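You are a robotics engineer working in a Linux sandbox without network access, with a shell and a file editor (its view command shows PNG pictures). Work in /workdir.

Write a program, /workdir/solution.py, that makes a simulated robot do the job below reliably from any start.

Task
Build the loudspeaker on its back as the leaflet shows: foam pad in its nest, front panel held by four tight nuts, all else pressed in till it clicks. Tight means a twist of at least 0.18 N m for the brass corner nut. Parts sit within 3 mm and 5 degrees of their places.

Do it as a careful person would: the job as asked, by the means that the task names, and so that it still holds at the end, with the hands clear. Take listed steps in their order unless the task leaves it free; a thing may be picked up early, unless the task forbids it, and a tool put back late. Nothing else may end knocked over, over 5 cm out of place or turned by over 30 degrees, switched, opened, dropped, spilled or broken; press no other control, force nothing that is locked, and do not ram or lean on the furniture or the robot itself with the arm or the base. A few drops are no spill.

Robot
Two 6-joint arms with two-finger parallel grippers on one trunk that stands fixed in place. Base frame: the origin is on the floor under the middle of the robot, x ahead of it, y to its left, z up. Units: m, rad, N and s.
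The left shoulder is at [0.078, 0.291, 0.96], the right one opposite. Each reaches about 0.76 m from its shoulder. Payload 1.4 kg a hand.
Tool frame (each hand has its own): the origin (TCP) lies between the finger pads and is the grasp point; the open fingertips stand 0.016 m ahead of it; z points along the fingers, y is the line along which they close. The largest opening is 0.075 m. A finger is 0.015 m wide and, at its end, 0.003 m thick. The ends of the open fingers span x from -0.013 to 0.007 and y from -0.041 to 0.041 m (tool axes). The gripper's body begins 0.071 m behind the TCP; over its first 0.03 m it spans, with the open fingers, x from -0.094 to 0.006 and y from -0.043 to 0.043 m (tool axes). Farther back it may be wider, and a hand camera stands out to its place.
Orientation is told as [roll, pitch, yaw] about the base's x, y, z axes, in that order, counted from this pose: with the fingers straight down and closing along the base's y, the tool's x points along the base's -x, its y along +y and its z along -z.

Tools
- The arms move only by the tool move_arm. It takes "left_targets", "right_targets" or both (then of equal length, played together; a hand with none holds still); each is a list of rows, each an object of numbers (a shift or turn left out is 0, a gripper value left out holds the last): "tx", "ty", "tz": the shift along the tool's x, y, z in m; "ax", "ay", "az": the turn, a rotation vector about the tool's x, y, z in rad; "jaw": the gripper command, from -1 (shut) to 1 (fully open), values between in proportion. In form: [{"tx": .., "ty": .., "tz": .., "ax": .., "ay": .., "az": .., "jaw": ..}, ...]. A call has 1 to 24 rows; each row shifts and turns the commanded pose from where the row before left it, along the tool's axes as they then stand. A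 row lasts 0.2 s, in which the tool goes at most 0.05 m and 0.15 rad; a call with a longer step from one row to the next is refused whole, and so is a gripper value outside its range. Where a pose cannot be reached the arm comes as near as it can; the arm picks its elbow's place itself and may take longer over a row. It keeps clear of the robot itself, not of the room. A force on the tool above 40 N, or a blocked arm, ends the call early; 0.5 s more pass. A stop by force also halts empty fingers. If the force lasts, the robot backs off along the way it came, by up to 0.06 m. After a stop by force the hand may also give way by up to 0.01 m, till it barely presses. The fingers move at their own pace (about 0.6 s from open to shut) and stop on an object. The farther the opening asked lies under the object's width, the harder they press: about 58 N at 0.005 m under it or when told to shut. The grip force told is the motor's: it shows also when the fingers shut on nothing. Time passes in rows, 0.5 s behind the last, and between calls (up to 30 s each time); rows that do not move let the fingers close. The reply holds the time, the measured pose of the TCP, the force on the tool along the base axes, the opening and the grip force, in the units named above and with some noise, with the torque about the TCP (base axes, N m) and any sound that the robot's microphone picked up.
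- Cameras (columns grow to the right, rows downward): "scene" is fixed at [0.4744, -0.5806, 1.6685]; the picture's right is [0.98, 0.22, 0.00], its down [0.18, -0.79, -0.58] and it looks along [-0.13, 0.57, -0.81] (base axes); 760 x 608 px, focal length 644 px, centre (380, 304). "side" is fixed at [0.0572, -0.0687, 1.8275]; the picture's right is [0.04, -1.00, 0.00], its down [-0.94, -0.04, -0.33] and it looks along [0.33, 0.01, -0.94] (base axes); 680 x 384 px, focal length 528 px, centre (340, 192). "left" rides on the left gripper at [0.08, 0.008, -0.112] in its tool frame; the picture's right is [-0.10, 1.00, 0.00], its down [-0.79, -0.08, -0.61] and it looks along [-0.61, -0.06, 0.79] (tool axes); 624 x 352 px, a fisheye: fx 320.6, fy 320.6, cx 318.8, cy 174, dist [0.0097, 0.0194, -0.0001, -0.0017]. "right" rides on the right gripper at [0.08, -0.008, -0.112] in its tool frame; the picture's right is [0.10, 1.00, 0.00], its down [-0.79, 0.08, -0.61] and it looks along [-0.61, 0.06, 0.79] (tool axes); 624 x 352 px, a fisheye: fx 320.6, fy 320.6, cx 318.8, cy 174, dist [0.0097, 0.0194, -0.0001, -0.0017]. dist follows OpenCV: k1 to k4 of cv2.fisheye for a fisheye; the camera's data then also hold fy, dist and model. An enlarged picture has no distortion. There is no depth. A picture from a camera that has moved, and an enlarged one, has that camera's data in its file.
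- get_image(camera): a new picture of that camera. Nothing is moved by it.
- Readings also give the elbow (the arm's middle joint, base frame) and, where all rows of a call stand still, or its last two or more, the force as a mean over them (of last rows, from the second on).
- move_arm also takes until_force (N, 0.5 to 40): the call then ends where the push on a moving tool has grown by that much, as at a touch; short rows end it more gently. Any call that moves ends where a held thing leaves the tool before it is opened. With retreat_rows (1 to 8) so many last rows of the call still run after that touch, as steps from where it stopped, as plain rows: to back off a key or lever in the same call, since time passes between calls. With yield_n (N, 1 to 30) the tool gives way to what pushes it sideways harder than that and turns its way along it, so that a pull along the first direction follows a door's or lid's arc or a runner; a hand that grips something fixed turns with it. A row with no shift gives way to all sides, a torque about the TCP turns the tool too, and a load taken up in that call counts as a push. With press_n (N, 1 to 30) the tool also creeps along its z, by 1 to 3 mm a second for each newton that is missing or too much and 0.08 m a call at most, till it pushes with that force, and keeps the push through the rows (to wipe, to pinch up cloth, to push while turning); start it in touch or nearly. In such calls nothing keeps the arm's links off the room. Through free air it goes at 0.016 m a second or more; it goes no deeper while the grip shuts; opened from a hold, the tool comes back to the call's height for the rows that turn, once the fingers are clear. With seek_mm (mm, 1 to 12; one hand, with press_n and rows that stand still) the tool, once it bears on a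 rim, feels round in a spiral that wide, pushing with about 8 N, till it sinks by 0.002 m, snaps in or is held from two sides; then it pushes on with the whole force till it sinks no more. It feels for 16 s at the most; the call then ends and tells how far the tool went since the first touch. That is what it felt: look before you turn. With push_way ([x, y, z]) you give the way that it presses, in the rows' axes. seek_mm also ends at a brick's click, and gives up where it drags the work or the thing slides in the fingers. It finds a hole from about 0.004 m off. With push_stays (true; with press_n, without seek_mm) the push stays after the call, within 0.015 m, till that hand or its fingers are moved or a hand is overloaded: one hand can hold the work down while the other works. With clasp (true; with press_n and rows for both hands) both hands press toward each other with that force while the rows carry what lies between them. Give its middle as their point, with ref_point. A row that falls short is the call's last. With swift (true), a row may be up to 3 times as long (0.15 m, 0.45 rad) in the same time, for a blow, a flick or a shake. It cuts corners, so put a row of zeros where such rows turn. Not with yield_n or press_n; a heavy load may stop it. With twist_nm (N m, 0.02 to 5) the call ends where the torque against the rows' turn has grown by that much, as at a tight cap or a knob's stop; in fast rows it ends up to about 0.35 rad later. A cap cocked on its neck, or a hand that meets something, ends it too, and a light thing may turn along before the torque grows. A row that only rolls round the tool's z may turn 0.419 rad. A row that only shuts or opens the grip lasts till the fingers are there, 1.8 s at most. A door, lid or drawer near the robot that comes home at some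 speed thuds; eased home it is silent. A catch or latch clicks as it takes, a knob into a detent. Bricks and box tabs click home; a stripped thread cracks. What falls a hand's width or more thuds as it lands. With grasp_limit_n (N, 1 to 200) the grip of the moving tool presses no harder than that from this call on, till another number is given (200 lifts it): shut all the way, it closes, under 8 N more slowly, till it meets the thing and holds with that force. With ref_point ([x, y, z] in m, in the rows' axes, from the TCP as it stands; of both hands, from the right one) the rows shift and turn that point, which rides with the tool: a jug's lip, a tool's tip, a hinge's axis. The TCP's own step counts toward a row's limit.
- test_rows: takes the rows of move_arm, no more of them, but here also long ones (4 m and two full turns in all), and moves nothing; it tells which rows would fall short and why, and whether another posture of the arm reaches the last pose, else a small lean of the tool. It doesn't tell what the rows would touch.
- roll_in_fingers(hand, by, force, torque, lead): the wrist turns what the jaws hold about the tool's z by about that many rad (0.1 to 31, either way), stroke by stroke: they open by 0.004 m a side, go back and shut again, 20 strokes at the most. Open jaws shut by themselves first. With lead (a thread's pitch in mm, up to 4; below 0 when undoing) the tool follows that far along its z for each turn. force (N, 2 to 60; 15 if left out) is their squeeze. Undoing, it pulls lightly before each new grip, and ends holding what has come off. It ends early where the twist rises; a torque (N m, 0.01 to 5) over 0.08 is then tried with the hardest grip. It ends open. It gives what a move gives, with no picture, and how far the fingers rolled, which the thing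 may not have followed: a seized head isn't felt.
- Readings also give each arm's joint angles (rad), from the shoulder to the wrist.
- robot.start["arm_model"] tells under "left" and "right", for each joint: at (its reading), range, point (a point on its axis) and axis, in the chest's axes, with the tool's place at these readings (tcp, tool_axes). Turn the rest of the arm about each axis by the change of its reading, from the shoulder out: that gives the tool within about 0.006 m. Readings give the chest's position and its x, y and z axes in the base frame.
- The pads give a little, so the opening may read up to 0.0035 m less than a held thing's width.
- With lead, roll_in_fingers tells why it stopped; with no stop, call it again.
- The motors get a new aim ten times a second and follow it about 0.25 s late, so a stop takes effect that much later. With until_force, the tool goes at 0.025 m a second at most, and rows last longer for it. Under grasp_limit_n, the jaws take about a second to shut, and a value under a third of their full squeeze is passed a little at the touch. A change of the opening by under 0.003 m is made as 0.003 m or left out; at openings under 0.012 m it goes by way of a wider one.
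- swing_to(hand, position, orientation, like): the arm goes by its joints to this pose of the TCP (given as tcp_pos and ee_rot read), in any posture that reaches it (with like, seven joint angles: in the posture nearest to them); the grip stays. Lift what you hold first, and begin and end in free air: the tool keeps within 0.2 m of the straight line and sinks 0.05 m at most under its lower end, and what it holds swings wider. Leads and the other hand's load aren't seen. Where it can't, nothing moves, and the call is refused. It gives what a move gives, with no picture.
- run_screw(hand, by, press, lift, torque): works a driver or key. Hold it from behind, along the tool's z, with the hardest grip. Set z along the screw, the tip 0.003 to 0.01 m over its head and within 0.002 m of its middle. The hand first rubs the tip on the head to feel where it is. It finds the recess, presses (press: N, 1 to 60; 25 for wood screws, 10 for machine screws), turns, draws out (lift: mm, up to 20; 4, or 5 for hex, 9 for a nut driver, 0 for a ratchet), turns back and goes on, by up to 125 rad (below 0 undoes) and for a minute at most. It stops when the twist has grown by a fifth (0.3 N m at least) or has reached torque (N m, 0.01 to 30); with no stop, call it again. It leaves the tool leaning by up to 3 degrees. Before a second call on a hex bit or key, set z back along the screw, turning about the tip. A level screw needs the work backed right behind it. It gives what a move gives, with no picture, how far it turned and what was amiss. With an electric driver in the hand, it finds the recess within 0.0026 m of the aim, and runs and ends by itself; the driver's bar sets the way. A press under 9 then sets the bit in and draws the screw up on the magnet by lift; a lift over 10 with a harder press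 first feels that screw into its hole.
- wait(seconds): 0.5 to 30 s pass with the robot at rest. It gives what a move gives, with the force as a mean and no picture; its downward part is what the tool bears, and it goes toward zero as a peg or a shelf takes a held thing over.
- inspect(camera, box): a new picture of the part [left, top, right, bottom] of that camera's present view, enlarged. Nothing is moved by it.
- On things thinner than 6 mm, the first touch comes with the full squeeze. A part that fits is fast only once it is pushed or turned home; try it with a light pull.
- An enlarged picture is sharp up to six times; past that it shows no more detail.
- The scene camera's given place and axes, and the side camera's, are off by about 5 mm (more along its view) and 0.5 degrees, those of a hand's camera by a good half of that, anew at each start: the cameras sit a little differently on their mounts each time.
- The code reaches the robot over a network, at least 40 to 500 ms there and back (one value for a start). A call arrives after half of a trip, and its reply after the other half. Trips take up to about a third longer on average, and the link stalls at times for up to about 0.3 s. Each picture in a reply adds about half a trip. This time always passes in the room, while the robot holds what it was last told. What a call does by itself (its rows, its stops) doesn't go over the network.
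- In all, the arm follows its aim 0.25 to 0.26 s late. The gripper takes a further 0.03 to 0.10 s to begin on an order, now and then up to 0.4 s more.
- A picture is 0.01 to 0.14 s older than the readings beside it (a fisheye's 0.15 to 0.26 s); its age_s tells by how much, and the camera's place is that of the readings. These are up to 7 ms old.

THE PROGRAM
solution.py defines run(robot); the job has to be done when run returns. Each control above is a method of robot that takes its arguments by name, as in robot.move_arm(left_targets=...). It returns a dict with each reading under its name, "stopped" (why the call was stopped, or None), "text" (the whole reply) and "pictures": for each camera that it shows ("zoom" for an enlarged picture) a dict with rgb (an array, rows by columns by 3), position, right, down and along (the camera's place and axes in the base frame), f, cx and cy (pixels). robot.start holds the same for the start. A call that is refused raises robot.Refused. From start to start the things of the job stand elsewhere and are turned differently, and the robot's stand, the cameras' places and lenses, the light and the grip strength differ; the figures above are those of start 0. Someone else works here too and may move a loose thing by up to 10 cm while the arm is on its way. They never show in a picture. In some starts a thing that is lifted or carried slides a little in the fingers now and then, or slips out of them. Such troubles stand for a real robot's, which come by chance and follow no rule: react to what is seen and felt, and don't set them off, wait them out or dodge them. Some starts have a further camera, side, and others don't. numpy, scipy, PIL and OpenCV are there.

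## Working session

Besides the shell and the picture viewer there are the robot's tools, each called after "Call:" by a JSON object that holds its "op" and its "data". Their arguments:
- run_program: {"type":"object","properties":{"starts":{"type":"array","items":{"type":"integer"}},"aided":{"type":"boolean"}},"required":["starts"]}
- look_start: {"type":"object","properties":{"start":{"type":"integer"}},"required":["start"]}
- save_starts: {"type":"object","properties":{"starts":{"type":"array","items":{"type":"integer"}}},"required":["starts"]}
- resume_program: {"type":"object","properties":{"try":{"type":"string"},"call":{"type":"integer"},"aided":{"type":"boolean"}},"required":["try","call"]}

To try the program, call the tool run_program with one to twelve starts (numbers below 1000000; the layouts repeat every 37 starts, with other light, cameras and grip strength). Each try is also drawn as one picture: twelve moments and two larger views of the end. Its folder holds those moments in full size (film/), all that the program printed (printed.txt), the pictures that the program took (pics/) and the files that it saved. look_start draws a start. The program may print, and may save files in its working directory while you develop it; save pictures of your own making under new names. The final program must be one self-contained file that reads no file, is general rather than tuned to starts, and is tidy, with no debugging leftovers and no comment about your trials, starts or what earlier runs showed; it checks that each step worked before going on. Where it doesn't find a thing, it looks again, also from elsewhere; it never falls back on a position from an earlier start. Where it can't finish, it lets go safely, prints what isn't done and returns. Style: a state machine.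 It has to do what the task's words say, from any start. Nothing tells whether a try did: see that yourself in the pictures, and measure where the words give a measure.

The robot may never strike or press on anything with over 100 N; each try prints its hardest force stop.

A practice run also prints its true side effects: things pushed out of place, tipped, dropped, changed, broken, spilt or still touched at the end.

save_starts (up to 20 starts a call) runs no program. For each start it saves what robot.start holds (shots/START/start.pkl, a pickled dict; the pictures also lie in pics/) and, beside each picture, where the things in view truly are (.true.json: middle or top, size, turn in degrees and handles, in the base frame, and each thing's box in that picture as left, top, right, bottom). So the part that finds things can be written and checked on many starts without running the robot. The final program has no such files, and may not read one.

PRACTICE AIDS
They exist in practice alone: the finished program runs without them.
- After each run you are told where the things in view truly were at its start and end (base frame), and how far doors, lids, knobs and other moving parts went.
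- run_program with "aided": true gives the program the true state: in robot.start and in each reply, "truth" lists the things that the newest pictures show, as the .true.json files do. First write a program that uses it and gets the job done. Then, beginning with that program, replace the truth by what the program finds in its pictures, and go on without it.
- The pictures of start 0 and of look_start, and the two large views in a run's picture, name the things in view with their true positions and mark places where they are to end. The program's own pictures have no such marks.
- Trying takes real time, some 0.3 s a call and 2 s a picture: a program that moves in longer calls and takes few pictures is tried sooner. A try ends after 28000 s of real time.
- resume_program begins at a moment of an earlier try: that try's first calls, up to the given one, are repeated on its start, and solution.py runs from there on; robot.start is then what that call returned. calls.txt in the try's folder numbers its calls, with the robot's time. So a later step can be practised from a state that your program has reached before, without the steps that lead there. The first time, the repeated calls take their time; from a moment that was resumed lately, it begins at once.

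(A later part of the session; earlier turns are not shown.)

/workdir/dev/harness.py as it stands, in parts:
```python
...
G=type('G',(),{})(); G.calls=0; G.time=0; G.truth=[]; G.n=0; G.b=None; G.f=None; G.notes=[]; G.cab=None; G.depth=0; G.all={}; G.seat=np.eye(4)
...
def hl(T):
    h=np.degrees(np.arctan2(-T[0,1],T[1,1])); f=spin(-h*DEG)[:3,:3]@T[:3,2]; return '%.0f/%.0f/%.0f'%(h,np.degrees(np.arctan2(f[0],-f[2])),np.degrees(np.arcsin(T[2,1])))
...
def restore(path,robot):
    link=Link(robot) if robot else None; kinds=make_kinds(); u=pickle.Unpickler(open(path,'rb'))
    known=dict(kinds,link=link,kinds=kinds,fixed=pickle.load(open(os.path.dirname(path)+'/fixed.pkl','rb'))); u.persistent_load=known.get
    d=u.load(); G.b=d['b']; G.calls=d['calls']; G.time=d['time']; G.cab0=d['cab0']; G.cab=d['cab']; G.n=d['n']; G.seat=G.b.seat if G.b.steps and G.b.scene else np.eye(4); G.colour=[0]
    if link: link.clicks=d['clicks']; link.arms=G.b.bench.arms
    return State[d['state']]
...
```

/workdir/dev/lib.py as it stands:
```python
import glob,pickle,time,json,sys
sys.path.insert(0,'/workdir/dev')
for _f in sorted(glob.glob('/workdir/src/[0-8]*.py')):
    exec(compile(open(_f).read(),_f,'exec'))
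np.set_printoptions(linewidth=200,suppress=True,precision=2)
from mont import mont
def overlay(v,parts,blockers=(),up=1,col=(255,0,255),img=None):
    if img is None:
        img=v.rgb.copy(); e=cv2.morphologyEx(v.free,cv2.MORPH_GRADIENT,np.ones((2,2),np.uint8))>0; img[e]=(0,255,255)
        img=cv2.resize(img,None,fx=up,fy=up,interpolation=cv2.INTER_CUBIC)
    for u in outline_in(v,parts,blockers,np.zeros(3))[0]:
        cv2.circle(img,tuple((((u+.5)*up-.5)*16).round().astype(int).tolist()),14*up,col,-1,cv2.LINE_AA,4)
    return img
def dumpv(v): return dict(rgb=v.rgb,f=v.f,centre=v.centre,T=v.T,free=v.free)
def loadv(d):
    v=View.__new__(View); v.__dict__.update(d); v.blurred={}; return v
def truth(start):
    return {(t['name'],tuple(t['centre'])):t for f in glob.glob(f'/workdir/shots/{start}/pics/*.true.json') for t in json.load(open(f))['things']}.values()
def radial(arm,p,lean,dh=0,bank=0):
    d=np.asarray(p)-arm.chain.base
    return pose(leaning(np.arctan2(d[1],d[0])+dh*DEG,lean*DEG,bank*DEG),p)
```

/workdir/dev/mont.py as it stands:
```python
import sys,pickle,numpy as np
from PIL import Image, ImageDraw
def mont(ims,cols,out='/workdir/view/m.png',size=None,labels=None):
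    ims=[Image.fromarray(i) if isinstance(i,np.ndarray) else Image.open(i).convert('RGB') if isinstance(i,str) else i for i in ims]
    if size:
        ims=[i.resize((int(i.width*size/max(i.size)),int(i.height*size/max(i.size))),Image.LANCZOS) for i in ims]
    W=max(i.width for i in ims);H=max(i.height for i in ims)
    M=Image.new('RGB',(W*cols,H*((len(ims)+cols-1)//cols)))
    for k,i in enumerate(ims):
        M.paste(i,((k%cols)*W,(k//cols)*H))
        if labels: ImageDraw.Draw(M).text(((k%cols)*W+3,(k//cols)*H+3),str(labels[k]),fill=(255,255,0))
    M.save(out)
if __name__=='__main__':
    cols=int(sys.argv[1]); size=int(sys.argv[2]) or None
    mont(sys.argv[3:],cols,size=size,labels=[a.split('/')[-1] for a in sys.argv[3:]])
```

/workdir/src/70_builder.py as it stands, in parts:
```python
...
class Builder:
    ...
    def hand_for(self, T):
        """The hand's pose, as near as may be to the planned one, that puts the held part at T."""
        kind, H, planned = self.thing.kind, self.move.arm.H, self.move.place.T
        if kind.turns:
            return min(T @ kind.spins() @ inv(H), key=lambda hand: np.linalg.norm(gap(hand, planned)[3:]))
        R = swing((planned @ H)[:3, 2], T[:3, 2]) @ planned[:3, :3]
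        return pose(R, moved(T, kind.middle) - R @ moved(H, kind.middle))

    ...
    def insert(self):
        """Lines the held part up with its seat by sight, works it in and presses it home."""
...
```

Call:
{"op": "run_program", "data": {"starts": [0,1,3,5,7,10,11,14,16,19], "aided": true}}

```text
start 0: the program ran to its end; ended at 2137 s after 1203 calls; force stops 0; side effects: none; picture: runs/041_start0/film.png
truly, at the start (base frame, m): yellow foam pad middle [0.551, 0.369, 0.784], turned -90.0 degrees; cream front panel middle [0.476, 0.222, 0.789], turned -90.0 degrees; green crossover board middle [0.337, 0.389, 0.785], turned -90.0 degrees; blue capacitor middle [0.326, 0.311, 0.779], turned 12.0 degrees; brass corner nut middle [0.371, -0.086, 0.776], turned -90.0 degrees; brass corner nut middle [0.344, -0.112, 0.776], turned -170.0 degrees; brass corner nut middle [0.371, -0.202, 0.776], turned -90.0 degrees; brass corner nut middle [0.371, -0.26, 0.776], turned -90.0 degrees; woofer middle [0.556, -0.116, 0.803], turned -90.0 degrees; silver trim ring middle [0.556, -0.256, 0.775], turned -90.0 degrees; tweeter middle [0.375, -0.319, 0.786], turned -124.0 degrees; grey port tube middle [0.424, -0.206, 0.785], turned -145.0 degrees; grey port tube middle [0.431, -0.047, 0.785], turned 86.0 degrees; speaker cabinet middle [0.476, 0.044, 0.823], turned -90.0 degrees; speaker work board middle [0.476, 0.044, 0.773], turned -90.0 degrees
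truly, at the end (base frame, m): yellow foam pad middle [0.432, 0.043, 0.794], turned -88.0 degrees; cream front panel middle [0.478, 0.046, 0.86], turned -88.0 degrees; green crossover board middle [0.531, 0.047, 0.795], turned -88.0 degrees; blue capacitor middle [0.531, 0.028, 0.801], turned 48.0 degrees; brass corner nut middle [0.383, -0.014, 0.87], turned -98.0 degrees; brass corner nut middle [0.574, 0.105, 0.87], turned 76.0 degrees; brass corner nut middle [0.38, 0.099, 0.87], turned 106.0 degrees; brass corner nut middle [0.577, -0.009, 0.87], turned -67.0 degrees; woofer middle [0.442, 0.045, 0.856], turned -59.0 degrees; silver trim ring middle [0.442, 0.045, 0.873], turned -45.0 degrees; tweeter middle [0.548, 0.048, 0.865], turned 56.0 degrees; grey port tube middle [0.514, 0.091, 0.855], turned -110.0 degrees; grey port tube middle [0.517, 0.003, 0.855], turned -97.0 degrees
truly, parts that move: lighter trigger slides from 0 (shut) to 3 (open) mm: -0 at the start, -0 to -0 on the way, -0 at the end
left: [] t 2137 cpu 97 mem 225 panel:INSERT:Trouble tube:PICK:OutOfReach tube:search

start 1: the program ran to its end; ended at 2548 s after 1268 calls; force stops 0; side effects: none; picture: runs/041_start1/film.png
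truly, at the start (base frame, m): yellow foam pad middle [0.551, 0.319, 0.784], turned -90.0 degrees; cream front panel middle [0.476, 0.172, 0.789], turned -90.0 degrees; green crossover board middle [0.336, 0.333, 0.785], turned 135.0 degrees; blue capacitor middle [0.332, 0.016, 0.779], turned -28.0 degrees; brass corner nut middle [0.347, -0.105, 0.776], turned -114.0 degrees; brass corner nut middle [0.342, -0.17, 0.776], turned 35.0 degrees; brass corner nut middle [0.344, -0.25, 0.776], turned 167.0 degrees; brass corner nut middle [0.371, -0.31, 0.776], turned -90.0 degrees; woofer middle [0.556, -0.166, 0.803], turned -90.0 degrees; silver trim ring middle [0.556, -0.306, 0.775], turned -90.0 degrees; tweeter middle [0.409, -0.137, 0.786], turned -5.0 degrees; grey port tube middle [0.44, -0.324, 0.784], turned -126.0 degrees; grey port tube middle [0.413, -0.23, 0.784], turned 163.0 degrees; speaker cabinet middle [0.476, -0.006, 0.823], turned -90.0 degrees; speaker work board middle [0.476, -0.006, 0.773], turned -90.0 degrees
truly, at the end (base frame, m): yellow foam pad middle [0.429, 0.0, 0.794], turned -92.0 degrees; cream front panel middle [0.475, -0.002, 0.86], turned -92.0 degrees; green crossover board middle [0.528, -0.005, 0.795], turned -93.0 degrees; blue capacitor middle [0.527, -0.024, 0.801], turned 29.0 degrees; brass corner nut middle [0.377, -0.057, 0.87], turned 104.0 degrees; brass corner nut middle [0.574, 0.051, 0.87], turned 57.0 degrees; brass corner nut middle [0.38, 0.057, 0.87], turned 49.0 degrees; brass corner nut middle [0.571, -0.063, 0.87], turned -66.0 degrees; woofer middle [0.439, -0.001, 0.856], turned -62.0 degrees; silver trim ring middle [0.439, -0.001, 0.873], turned -48.0 degrees; tweeter middle [0.545, -0.004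, 0.865], turned -143.0 degrees; grey port tube middle [0.514, 0.041, 0.855], turned -114.0 degrees; grey port tube middle [0.511, -0.047, 0.855], turned -179.0 degrees
truly, parts that move: lighter trigger slides from 0 (shut) to 3 (open) mm: -0 at the start, -0 to -0 on the way, -0 at the end; music box lid turns from 0 (shut) to 100 (open) degrees: -0 at the start, -0 to -0 on the way, -0 at the end
left: [] t 2548 cpu 100 mem 196 capacitor:INSERT:Trouble

start 3: the program ran to its end; ended at 2216 s after 1207 calls; force stops 0; side effects: none; picture: runs/041_start3/film.png
truly, at the start (base frame, m): yellow foam pad middle [0.451, 0.319, 0.784], turned -90.0 degrees; cream front panel middle [0.376, 0.172, 0.789], turned -90.0 degrees; green crossover board middle [0.351, 0.365, 0.785], turned -125.0 degrees; blue capacitor middle [0.235, 0.19, 0.779], turned -96.0 degrees; brass corner nut middle [0.273, -0.112, 0.776], turned 5.0 degrees; brass corner nut middle [0.274, -0.177, 0.776], turned 151.0 degrees; brass corner nut middle [0.271, -0.252, 0.776], turned -90.0 degrees; brass corner nut middle [0.271, -0.31, 0.776], turned -90.0 degrees; woofer middle [0.456, -0.166, 0.803], turned -90.0 degrees; silver trim ring middle [0.456, -0.306, 0.775], turned -90.0 degrees; tweeter middle [0.338, -0.112, 0.786], turned 138.0 degrees; grey port tube middle [0.32, -0.359, 0.785], turned 28.0 degrees; grey port tube middle [0.296, -0.23, 0.785], turned 166.0 degrees; speaker cabinet middle [0.376, -0.006, 0.823], turned -90.0 degrees; speaker work board middle [0.376, -0.006, 0.773], turned -90.0 degrees; loudspeaker leaflet middle [0.632, -0.095, 0.893], turned -91.0 degrees
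truly, at the end (base frame, m): yellow foam pad middle [0.313, 0.001, 0.794], turned -92.0 degrees; cream front panel middle [0.36, 0.0, 0.86], turned -92.0 degrees; green crossover board middle [0.411, -0.002, 0.795], turned -92.0 degrees; blue capacitor middle [0.41, -0.021, 0.801], turned 28.0 degrees; brass corner nut middle [0.26, -0.054, 0.87], turned -6.0 degrees; brass corner nut middle [0.458, 0.053, 0.87], turned 141.0 degrees; brass corner nut middle [0.454, -0.061, 0.87], turned 108.0 degrees; brass corner nut middle [0.264, 0.06, 0.87], turned 135.0 degrees; woofer middle [0.324, 0.002, 0.856], turned 81.0 degrees; silver trim ring middle [0.443, -0.307, 0.775], turned -95.0 degrees; tweeter middle [0.43, -0.002, 0.865], turned 133.0 degrees; grey port tube middle [0.395, -0.045, 0.855], turned -54.0 degrees; grey port tube middle [0.398, 0.043, 0.855], turned 141.0 degrees; lighter trigger middle [0.516, 0.655, 0.788], slid to -0.0 (shut 0.0, open 0.003); coffee pot middle [0.57, -0.413, 0.805], turned 90.0 degrees; candle lighter middle [0.513, 0.641, 0.772], turned -100.0 degrees
truly, parts that move: lighter trigger slides from 0 (shut) to 3 (open) mm: -0 at the start, -0 to -0 on the way, -0 at the end; music box lid turns from 0 (shut) to 100 (open) degrees: -0 at the start, -0 to -0 on the way, -0 at the end; coffee mill crank turns from 0 (shut) to 360 (open) degrees: 0 at the start, 0 to 0 on the way, 0 at the end
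left: ['ring'] t 2216 cpu 131 mem 215 nut:INSERT:Stopped nut:search nut:PICK:Stopped nut:search nut:search nut:noway nut:search nut:noway ring:INSERT:Stopped

start 5: the program ran to its end; ended at 2125 s after 1187 calls; force stops 0; side effects: none; picture: runs/041_start5/film.png
truly, at the start (base frame, m): yellow foam pad middle [0.494, 0.39, 0.784], turned 8.0 degrees; cream front panel middle [0.426, 0.222, 0.789], turned -90.0 degrees; green crossover board middle [0.339, 0.415, 0.785], turned -143.0 degrees; blue capacitor middle [0.326, 0.347, 0.779], turned -39.0 degrees; brass corner nut middle [0.321, -0.086, 0.776], turned -90.0 degrees; brass corner nut middle [0.321, -0.144, 0.776], turned -90.0 degrees; brass corner nut middle [0.321, -0.202, 0.776], turned -90.0 degrees; brass corner nut middle [0.321, -0.26, 0.776], turned -90.0 degrees; woofer middle [0.506, -0.116, 0.803], turned -90.0 degrees; silver trim ring middle [0.506, -0.256, 0.775], turned -90.0 degrees; tweeter middle [0.37, -0.277, 0.786], turned 49.0 degrees; grey port tube middle [0.386, -0.063, 0.785], turned 124.0 degrees; grey port tube middle [0.287, -0.321, 0.785], turned -63.0 degrees; speaker cabinet middle [0.426, 0.044, 0.823], turned -90.0 degrees; speaker work board middle [0.426, 0.044, 0.773], turned -90.0 degrees; loudspeaker leaflet middle [0.68, -0.045, 0.893], turned -90.0 degrees
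truly, at the end (base frame, m): yellow foam pad middle [0.376, 0.044, 0.794], turned 86.0 degrees; cream front panel middle [0.422, 0.043, 0.86], turned -93.0 degrees; green crossover board middle [0.474, 0.039, 0.795], turned -93.0 degrees; blue capacitor middle [0.474, 0.02, 0.801], turned 56.0 degrees; brass corner nut middle [0.322, -0.009, 0.87], turned -94.0 degrees; brass corner nut middle [0.523, 0.093, 0.87], turned -76.0 degrees; brass corner nut middle [0.329, 0.105, 0.87], turned 84.0 degrees; brass corner nut middle [0.516, -0.02, 0.87], turned 45.0 degrees; woofer middle [0.386, 0.045, 0.856], turned 163.0 degrees; silver trim ring middle [0.386, 0.045, 0.873], turned -49.0 degrees; tweeter middle [0.492, 0.039, 0.865], turned 75.0 degrees; grey port tube middle [0.456, -0.003, 0.855], turned -56.0 degrees; grey port tube middle [0.462, 0.084, 0.855], turned -93.0 degrees
truly, parts that move: lighter trigger slides from 0 (shut) to 3 (open) mm: -0 at the start, -0 to -0 on the way, -0 at the end; music box lid turns from 0 (shut) to 100 (open) degrees: -0 at the start, -0 to -0 on the way, -0 at the end
left: [] t 2124 cpu 101 mem 194 nut:INSERT:Trouble

start 7: the program ran to its end; ended at 338 s after 163 calls; force stops 0; side effects: spk capacitor is still touched; picture: runs/041_start7/film.png
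truly, at the start (base frame, m): yellow foam pad middle [0.495, 0.252, 0.784], turned 155.0 degrees; cream front panel middle [0.426, 0.072, 0.789], turned -90.0 degrees; green crossover board middle [0.308, 0.266, 0.785], turned 139.0 degrees; blue capacitor middle [0.397, 0.221, 0.779], turned 168.0 degrees; brass corner nut middle [0.321, -0.236, 0.776], turned -90.0 degrees; brass corner nut middle [0.321, -0.294, 0.776], turned -90.0 degrees; brass corner nut middle [0.321, -0.352, 0.776], turned -90.0 degrees; brass corner nut middle [0.321, -0.41, 0.776], turned -90.0 degrees; woofer middle [0.506, -0.266, 0.803], turned -90.0 degrees; silver trim ring middle [0.506, -0.406, 0.775], turned -90.0 degrees; tweeter middle [0.398, -0.246, 0.786], turned -90.0 degrees; grey port tube middle [0.514, -0.48, 0.785], turned -19.0 degrees; grey port tube middle [0.395, -0.461, 0.785], turned 3.0 degrees; speaker cabinet middle [0.426, -0.106, 0.823], turned -90.0 degrees; speaker work board middle [0.426, -0.106, 0.773], turned -90.0 degrees; loudspeaker leaflet middle [0.688, -0.185, 0.893], turned -89.0 degrees
truly, at the end (base frame, m): yellow foam pad middle [0.495, 0.252, 0.784], turned 155.0 degrees; cream front panel middle [0.426, 0.072, 0.789], turned -90.0 degrees; green crossover board middle [0.478, -0.106, 0.795], turned -89.0 degrees; blue capacitor middle [0.223, 0.519, 1.006], turned 32.0 degrees; brass corner nut middle [0.321, -0.236, 0.776], turned -90.0 degrees; brass corner nut middle [0.321, -0.294, 0.776], turned -90.0 degrees; brass corner nut middle [0.321, -0.352, 0.776], turned -90.0 degrees; brass corner nut middle [0.321, -0.41, 0.776], turned -90.0 degrees; woofer middle [0.506, -0.266, 0.803], turned -90.0 degrees; silver trim ring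 middle [0.506, -0.406, 0.775], turned -90.0 degrees; tweeter middle [0.398, -0.246, 0.786], turned -90.0 degrees; grey port tube middle [0.513, -0.516, 0.773], turned -90.0 degrees; grey port tube middle [0.395, -0.466, 0.784], turned -76.0 degrees; lighter trigger middle [0.566, 0.555, 0.788], slid to -0.0 (shut 0.0, open 0.003); candle lighter middle [0.563, 0.541, 0.772], turned -100.0 degrees
truly, parts that move: lighter trigger slides from 0 (shut) to 3 (open) mm: -0 at the start, -0 to -0 on the way, -0 at the end; brown carton front bottom flap turns from 90 (shut) to 0 (open) degrees: 0 at the start, 0 to 0 on the way, 0 at the end
left: ['capacitor', 'foam', 'panel', 'nut', 'nut', 'nut', 'nut', 'tube', 'tube', 'tweeter', 'woofer', 'ring'] t 338 cpu 66 mem 195 capacitor:SET_DOWN:Trouble capacitor:SET_DOWN:OutOfReach capacitor:RECOVER:OutOfReach capacitor:RECOVER:OutOfReach capacitor:RECOVER:OutOfReach capacitor:RECOVER:OutOfReach capacitor:RECOVER:OutOfReach capacitor:RECOVER:OutOfReach capacitor:RECOVER:OutOfReach

start 10: the program ran to its end; ended at 2581 s after 1386 calls; force stops 0; side effects: none; picture: runs/041_start10/film.png
truly, at the start (base frame, m): yellow foam pad middle [0.551, 0.269, 0.784], turned -90.0 degrees; cream front panel middle [0.476, 0.122, 0.789], turned -90.0 degrees; green crossover board middle [0.336, 0.301, 0.785], turned 78.0 degrees; blue capacitor middle [0.328, 0.211, 0.779], turned -33.0 degrees; brass corner nut middle [0.371, -0.161, 0.776], turned 164.0 degrees; brass corner nut middle [0.371, -0.244, 0.776], turned -90.0 degrees; brass corner nut middle [0.371, -0.302, 0.776], turned -90.0 degrees; brass corner nut middle [0.371, -0.36, 0.776], turned -90.0 degrees; woofer middle [0.556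, -0.216, 0.803], turned -90.0 degrees; silver trim ring middle [0.556, -0.356, 0.775], turned -90.0 degrees; tweeter middle [0.33, -0.005, 0.786], turned -91.0 degrees; grey port tube middle [0.448, -0.271, 0.79], turned -90.0 degrees; grey port tube middle [0.495, -0.448, 0.78], turned -78.0 degrees; speaker cabinet middle [0.476, -0.056, 0.823], turned -90.0 degrees; speaker work board middle [0.476, -0.056, 0.773], turned -90.0 degrees
truly, at the end (base frame, m): yellow foam pad middle [0.436, -0.054, 0.794], turned -91.0 degrees; cream front panel middle [0.479, -0.055, 0.86], turned -91.0 degrees; green crossover board middle [0.532, -0.056, 0.795], turned -90.0 degrees; blue capacitor middle [0.532, -0.075, 0.801], turned 89.0 degrees; brass corner nut middle [0.382, -0.111, 0.87], turned 14.0 degrees; brass corner nut middle [0.578, 0.001, 0.87], turned -91.0 degrees; brass corner nut middle [0.384, 0.003, 0.87], turned 159.0 degrees; brass corner nut middle [0.576, -0.113, 0.87], turned 83.0 degrees; woofer middle [0.443, -0.055, 0.856], turned 164.0 degrees; silver trim ring middle [0.443, -0.055, 0.873], turned -61.0 degrees; tweeter middle [0.549, -0.056, 0.865], turned 44.0 degrees; grey port tube middle [0.516, -0.1, 0.855], turned -61.0 degrees; grey port tube middle [0.517, -0.012, 0.855], turned -118.0 degrees
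truly, parts that move: lighter trigger slides from 0 (shut) to 3 (open) mm: -0 at the start, -0 to -0 on the way, -0 at the end; music box lid turns from 0 (shut) to 100 (open) degrees: -0 at the start, -0 to -0 on the way, -0 at the end; coffee mill crank turns from 0 (shut) to 360 (open) degrees: 0 at the start, 0 to 0 on the way, 0 at the end
left: [] t 2581 cpu 101 mem 192 crossover:INSERT:Stopped crossover:INSERT:Stopped

start 11: the program ran to its end; ended at 2505 s after 1384 calls; force stops 0; side effects: none; picture: runs/041_start11/film.png
truly, at the start (base frame, m): yellow foam pad middle [0.601, 0.369, 0.784], turned -90.0 degrees; cream front panel middle [0.526, 0.222, 0.789], turned -90.0 degrees; green crossover board middle [0.379, 0.425, 0.785], turned 92.0 degrees; blue capacitor middle [0.376, 0.145, 0.779], turned -79.0 degrees; brass corner nut middle [0.421, -0.086, 0.776], turned -90.0 degrees; brass corner nut middle [0.421, -0.144, 0.776], turned -90.0 degrees; brass corner nut middle [0.421, -0.202, 0.776], turned -90.0 degrees; brass corner nut middle [0.421, -0.26, 0.776], turned -90.0 degrees; woofer middle [0.606, -0.116, 0.803], turned -90.0 degrees; silver trim ring middle [0.606, -0.256, 0.775], turned -90.0 degrees; tweeter middle [0.471, -0.071, 0.786], turned -70.0 degrees; grey port tube middle [0.383, -0.32, 0.784], turned -162.0 degrees; grey port tube middle [0.448, -0.164, 0.784], turned -156.0 degrees; speaker cabinet middle [0.526, 0.044, 0.823], turned -90.0 degrees; speaker work board middle [0.526, 0.044, 0.773], turned -90.0 degrees
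truly, at the end (base frame, m): yellow foam pad middle [0.48, 0.036, 0.794], turned -93.0 degrees; cream front panel middle [0.527, 0.036, 0.86], turned -92.0 degrees; green crossover board middle [0.579, 0.033, 0.795], turned -92.0 degrees; blue capacitor middle [0.578, 0.014, 0.801], turned 26.0 degrees; brass corner nut middle [0.427, -0.017, 0.87], turned 118.0 degrees; brass corner nut middle [0.626, 0.089, 0.87], turned -101.0 degrees; brass corner nut middle [0.432, 0.097, 0.87], turned -71.0 degrees; brass corner nut middle [0.621, -0.025, 0.87], turned -72.0 degrees; woofer middle [0.491, 0.038, 0.856], turned -62.0 degrees; silver trim ring middle [0.491, 0.038, 0.873], turned -62.0 degrees; tweeter middle [0.597, 0.034, 0.864], turned -118.0 degrees; grey port tube middle [0.566, 0.079, 0.855], turned -113.0 degrees; grey port tube middle [0.563, -0.009, 0.855], turned -175.0 degrees
truly, parts that move: lighter trigger slides from 0 (shut) to 3 (open) mm: -0 at the start, -0 to -0 on the way, -0 at the end; music box lid turns from 0 (shut) to 100 (open) degrees: -0 at the start, -0 to -0 on the way, -0 at the end
left: [] t 2504 cpu 114 mem 192 tube:INSERT:Trouble

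start 14: the program ran to its end; ended at 196 s after 85 calls; force stops 0; side effects: none; picture: runs/041_start14/film.png
truly, at the start (base frame, m): yellow foam pad middle [0.427, 0.399, 0.784], turned 29.0 degrees; cream front panel middle [0.376, 0.222, 0.789], turned -90.0 degrees; green crossover board middle [0.233, 0.423, 0.787], turned -98.0 degrees; blue capacitor middle [0.232, 0.245, 0.779], turned -52.0 degrees; brass corner nut middle [0.271, -0.086, 0.776], turned -90.0 degrees; brass corner nut middle [0.238, -0.132, 0.776], turned -42.0 degrees; brass corner nut middle [0.238, -0.183, 0.776], turned -104.0 degrees; brass corner nut middle [0.271, -0.26, 0.776], turned -90.0 degrees; woofer middle [0.456, -0.116, 0.803], turned -90.0 degrees; silver trim ring middle [0.456, -0.256, 0.775], turned -90.0 degrees; tweeter middle [0.276, -0.357, 0.775], turned 105.0 degrees; grey port tube middle [0.368, -0.396, 0.773], turned 92.0 degrees; grey port tube middle [0.337, -0.145, 0.784], turned -90.0 degrees; speaker cabinet middle [0.376, 0.044, 0.823], turned -90.0 degrees; speaker work board middle [0.376, 0.044, 0.773], turned -90.0 degrees; loudspeaker leaflet middle [0.628, -0.05, 0.893], turned -90.0 degrees
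truly, at the end (base frame, m): yellow foam pad middle [0.427, 0.399, 0.784], turned 29.0 degrees; cream front panel middle [0.376, 0.222, 0.789], turned -90.0 degrees; green crossover board middle [0.233, 0.423, 0.787], turned -98.0 degrees; blue capacitor middle [0.232, 0.245, 0.779], turned -52.0 degrees; brass corner nut middle [0.271, -0.086, 0.776], turned -90.0 degrees; brass corner nut middle [0.238, -0.132, 0.776], turned -42.0 degrees; brass corner nut middle [0.238, -0.183, 0.776], turned -104.0 degrees; brass corner nut middle [0.271, -0.26, 0.776], turned -90.0 degrees; woofer middle [0.456, -0.116, 0.803], turned -90.0 degrees; silver trim ring middle [0.456, -0.256, 0.775], turned -90.0 degrees; tweeter middle [0.276, -0.357, 0.775], turned 105.0 degrees; grey port tube middle [0.368, -0.396, 0.773], turned 92.0 degrees; grey port tube middle [0.337, -0.145, 0.784], turned -90.0 degrees; lighter trigger middle [0.515, 0.706, 0.788], slid to -0.0 (shut 0.0, open 0.003); candle lighter middle [0.513, 0.691, 0.772], turned -100.0 degrees; coffee pot middle [0.57, -0.363, 0.805], turned 90.0 degrees
truly, parts that move: lighter trigger slides from 0 (shut) to 3 (open) mm: -0 at the start, -0 to -0 on the way, -0 at the end
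left: ['crossover', 'capacitor', 'foam', 'panel', 'nut', 'nut', 'nut', 'nut', 'tube', 'tube', 'tweeter', 'woofer', 'ring'] t 196 cpu 106 mem 230 crossover:noway crossover:noway crossover:noway crossover:noway crossover:noway crossover:noway crossover:noway crossover:noway crossover:noway crossover:noway crossover:noway crossover:noway

start 16: the program ran to its end; ended at 908 s after 526 calls; force stops 0; side effects: none; picture: runs/041_start16/film.png
truly, at the start (base frame, m): yellow foam pad middle [0.501, 0.369, 0.784], turned -90.0 degrees; cream front panel middle [0.426, 0.222, 0.789], turned -90.0 degrees; green crossover board middle [0.392, 0.412, 0.785], turned -6.0 degrees; blue capacitor middle [0.502, 0.419, 0.779], turned 36.0 degrees; brass corner nut middle [0.321, -0.086, 0.776], turned -90.0 degrees; brass corner nut middle [0.321, -0.144, 0.776], turned -90.0 degrees; brass corner nut middle [0.321, -0.202, 0.776], turned -90.0 degrees; brass corner nut middle [0.291, -0.26, 0.776], turned 56.0 degrees; woofer middle [0.506, -0.116, 0.803], turned -90.0 degrees; silver trim ring middle [0.506, -0.256, 0.775], turned -90.0 degrees; tweeter middle [0.361, -0.262, 0.786], turned -141.0 degrees; grey port tube middle [0.356, -0.124, 0.784], turned -71.0 degrees; grey port tube middle [0.295, -0.315, 0.784], turned 125.0 degrees; speaker cabinet middle [0.426, 0.044, 0.823], turned -90.0 degrees; speaker work board middle [0.426, 0.044, 0.773], turned -90.0 degrees; lighter trigger middle [0.566, 0.705, 0.788], slid to -0.0 (shut 0.0, open 0.003)
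truly, at the end (base frame, m): yellow foam pad middle [0.501, 0.369, 0.784], turned -90.0 degrees; cream front panel middle [0.426, 0.222, 0.789], turned -90.0 degrees; green crossover board middle [0.449, 0.044, 0.795], turned -89.0 degrees; blue capacitor middle [0.43, 0.032, 0.793], turned 2.0 degrees; brass corner nut middle [0.321, -0.086, 0.776], turned -90.0 degrees; brass corner nut middle [0.321, -0.144, 0.776], turned -90.0 degrees; brass corner nut middle [0.321, -0.202, 0.776], turned -90.0 degrees; brass corner nut middle [0.291, -0.26, 0.776], turned 56.0 degrees; woofer middle [0.506, -0.116, 0.803], turned -90.0 degrees; silver trim ring middle [0.506, -0.256, 0.775], turned -90.0 degrees; tweeter middle [0.361, -0.262, 0.786], turned -141.0 degrees; grey port tube middle [0.356, -0.124, 0.784], turned -72.0 degrees; grey port tube middle [0.37, -0.393, 0.773], turned 127.0 degrees
truly, parts that move: lighter trigger slides from 0 (shut) to 3 (open) mm: -0 at the start, -0 to -0 on the way, -0 at the end; music box lid turns from 0 (shut) to 100 (open) degrees: -0 at the start, -0 to -0 on the way, -0 at the end
left: ['capacitor', 'foam', 'panel', 'nut', 'nut', 'nut', 'nut', 'tube', 'tube', 'tweeter', 'woofer', 'ring'] t 908 cpu 89 mem 231 capacitor:INSERT:Stopped capacitor:PICK:Lost capacitor:search capacitor:PICK:Lost capacitor:search capacitor:PICK:Lost capacitor:search capacitor:PICK:Lost capacitor:search capacitor:PICK:Lost

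start 19: the program ran to its end; ended at 2317 s after 1214 calls; force stops 0; side effects: none; picture: runs/041_start19/film.png
truly, at the start (base frame, m): yellow foam pad middle [0.451, 0.219, 0.784], turned -90.0 degrees; cream front panel middle [0.376, 0.072, 0.789], turned -90.0 degrees; green crossover board middle [0.303, 0.266, 0.785], turned -161.0 degrees; blue capacitor middle [0.406, 0.267, 0.779], turned -112.0 degrees; brass corner nut middle [0.271, -0.236, 0.776], turned -90.0 degrees; brass corner nut middle [0.271, -0.294, 0.776], turned -90.0 degrees; brass corner nut middle [0.269, -0.327, 0.776], turned 171.0 degrees; brass corner nut middle [0.271, -0.41, 0.776], turned -90.0 degrees; woofer middle [0.456, -0.266, 0.803], turned -90.0 degrees; silver trim ring middle [0.456, -0.406, 0.775], turned -90.0 degrees; tweeter middle [0.342, -0.468, 0.786], turned 2.0 degrees; grey port tube middle [0.429, -0.507, 0.778], turned -46.0 degrees; grey port tube middle [0.363, -0.406, 0.784], turned -71.0 degrees; speaker cabinet middle [0.376, -0.106, 0.823], turned -90.0 degrees; speaker work board middle [0.376, -0.106, 0.773], turned -90.0 degrees; loudspeaker leaflet middle [0.628, -0.2, 0.893], turned -90.0 degrees
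truly, at the end (base frame, m): yellow foam pad middle [0.328, -0.101, 0.794], turned -91.0 degrees; cream front panel middle [0.374, -0.103, 0.86], turned -92.0 degrees; green crossover board middle [0.427, -0.105, 0.795], turned -91.0 degrees; blue capacitor middle [0.426, -0.124, 0.801], turned 133.0 degrees; brass corner nut middle [0.473, -0.049, 0.87], turned -22.0 degrees; brass corner nut middle [0.276, -0.158, 0.87], turned -68.0 degrees; brass corner nut middle [0.279, -0.044, 0.87], turned -153.0 degrees; brass corner nut middle [0.47, -0.163, 0.87], turned 98.0 degrees; woofer middle [0.338, -0.102, 0.856], turned -62.0 degrees; silver trim ring middle [0.338, -0.102, 0.873], turned -64.0 degrees; tweeter middle [0.444, -0.105, 0.865], turned 67.0 degrees; grey port tube middle [0.413, -0.06, 0.855], turned -128.0 degrees; grey port tube middle [0.41, -0.148, 0.855], turned -128.0 degrees; lighter trigger middle [0.516, 0.555, 0.788], slid to -0.0 (shut 0.0, open 0.003); candle lighter middle [0.513, 0.541, 0.772], turned -100.0 degrees; coffee pot middle [0.57, -0.513, 0.805], turned 90.0 degrees
truly, parts that move: lighter trigger slides from 0 (shut) to 3 (open) mm: -0 at the start, -0 to -0 on the way, -0 at the end; coffee mill crank turns from 0 (shut) to 360 (open) degrees: 0 at the start, 0 to 0 on the way, 0 at the end
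left: [] t 2316 cpu 105 mem 227 capacitor:SET_DOWN:Stopped capacitor:search nut:search tweeter:PICK:Stopped tweeter:search ring:PICK:Stopped ring:search
```

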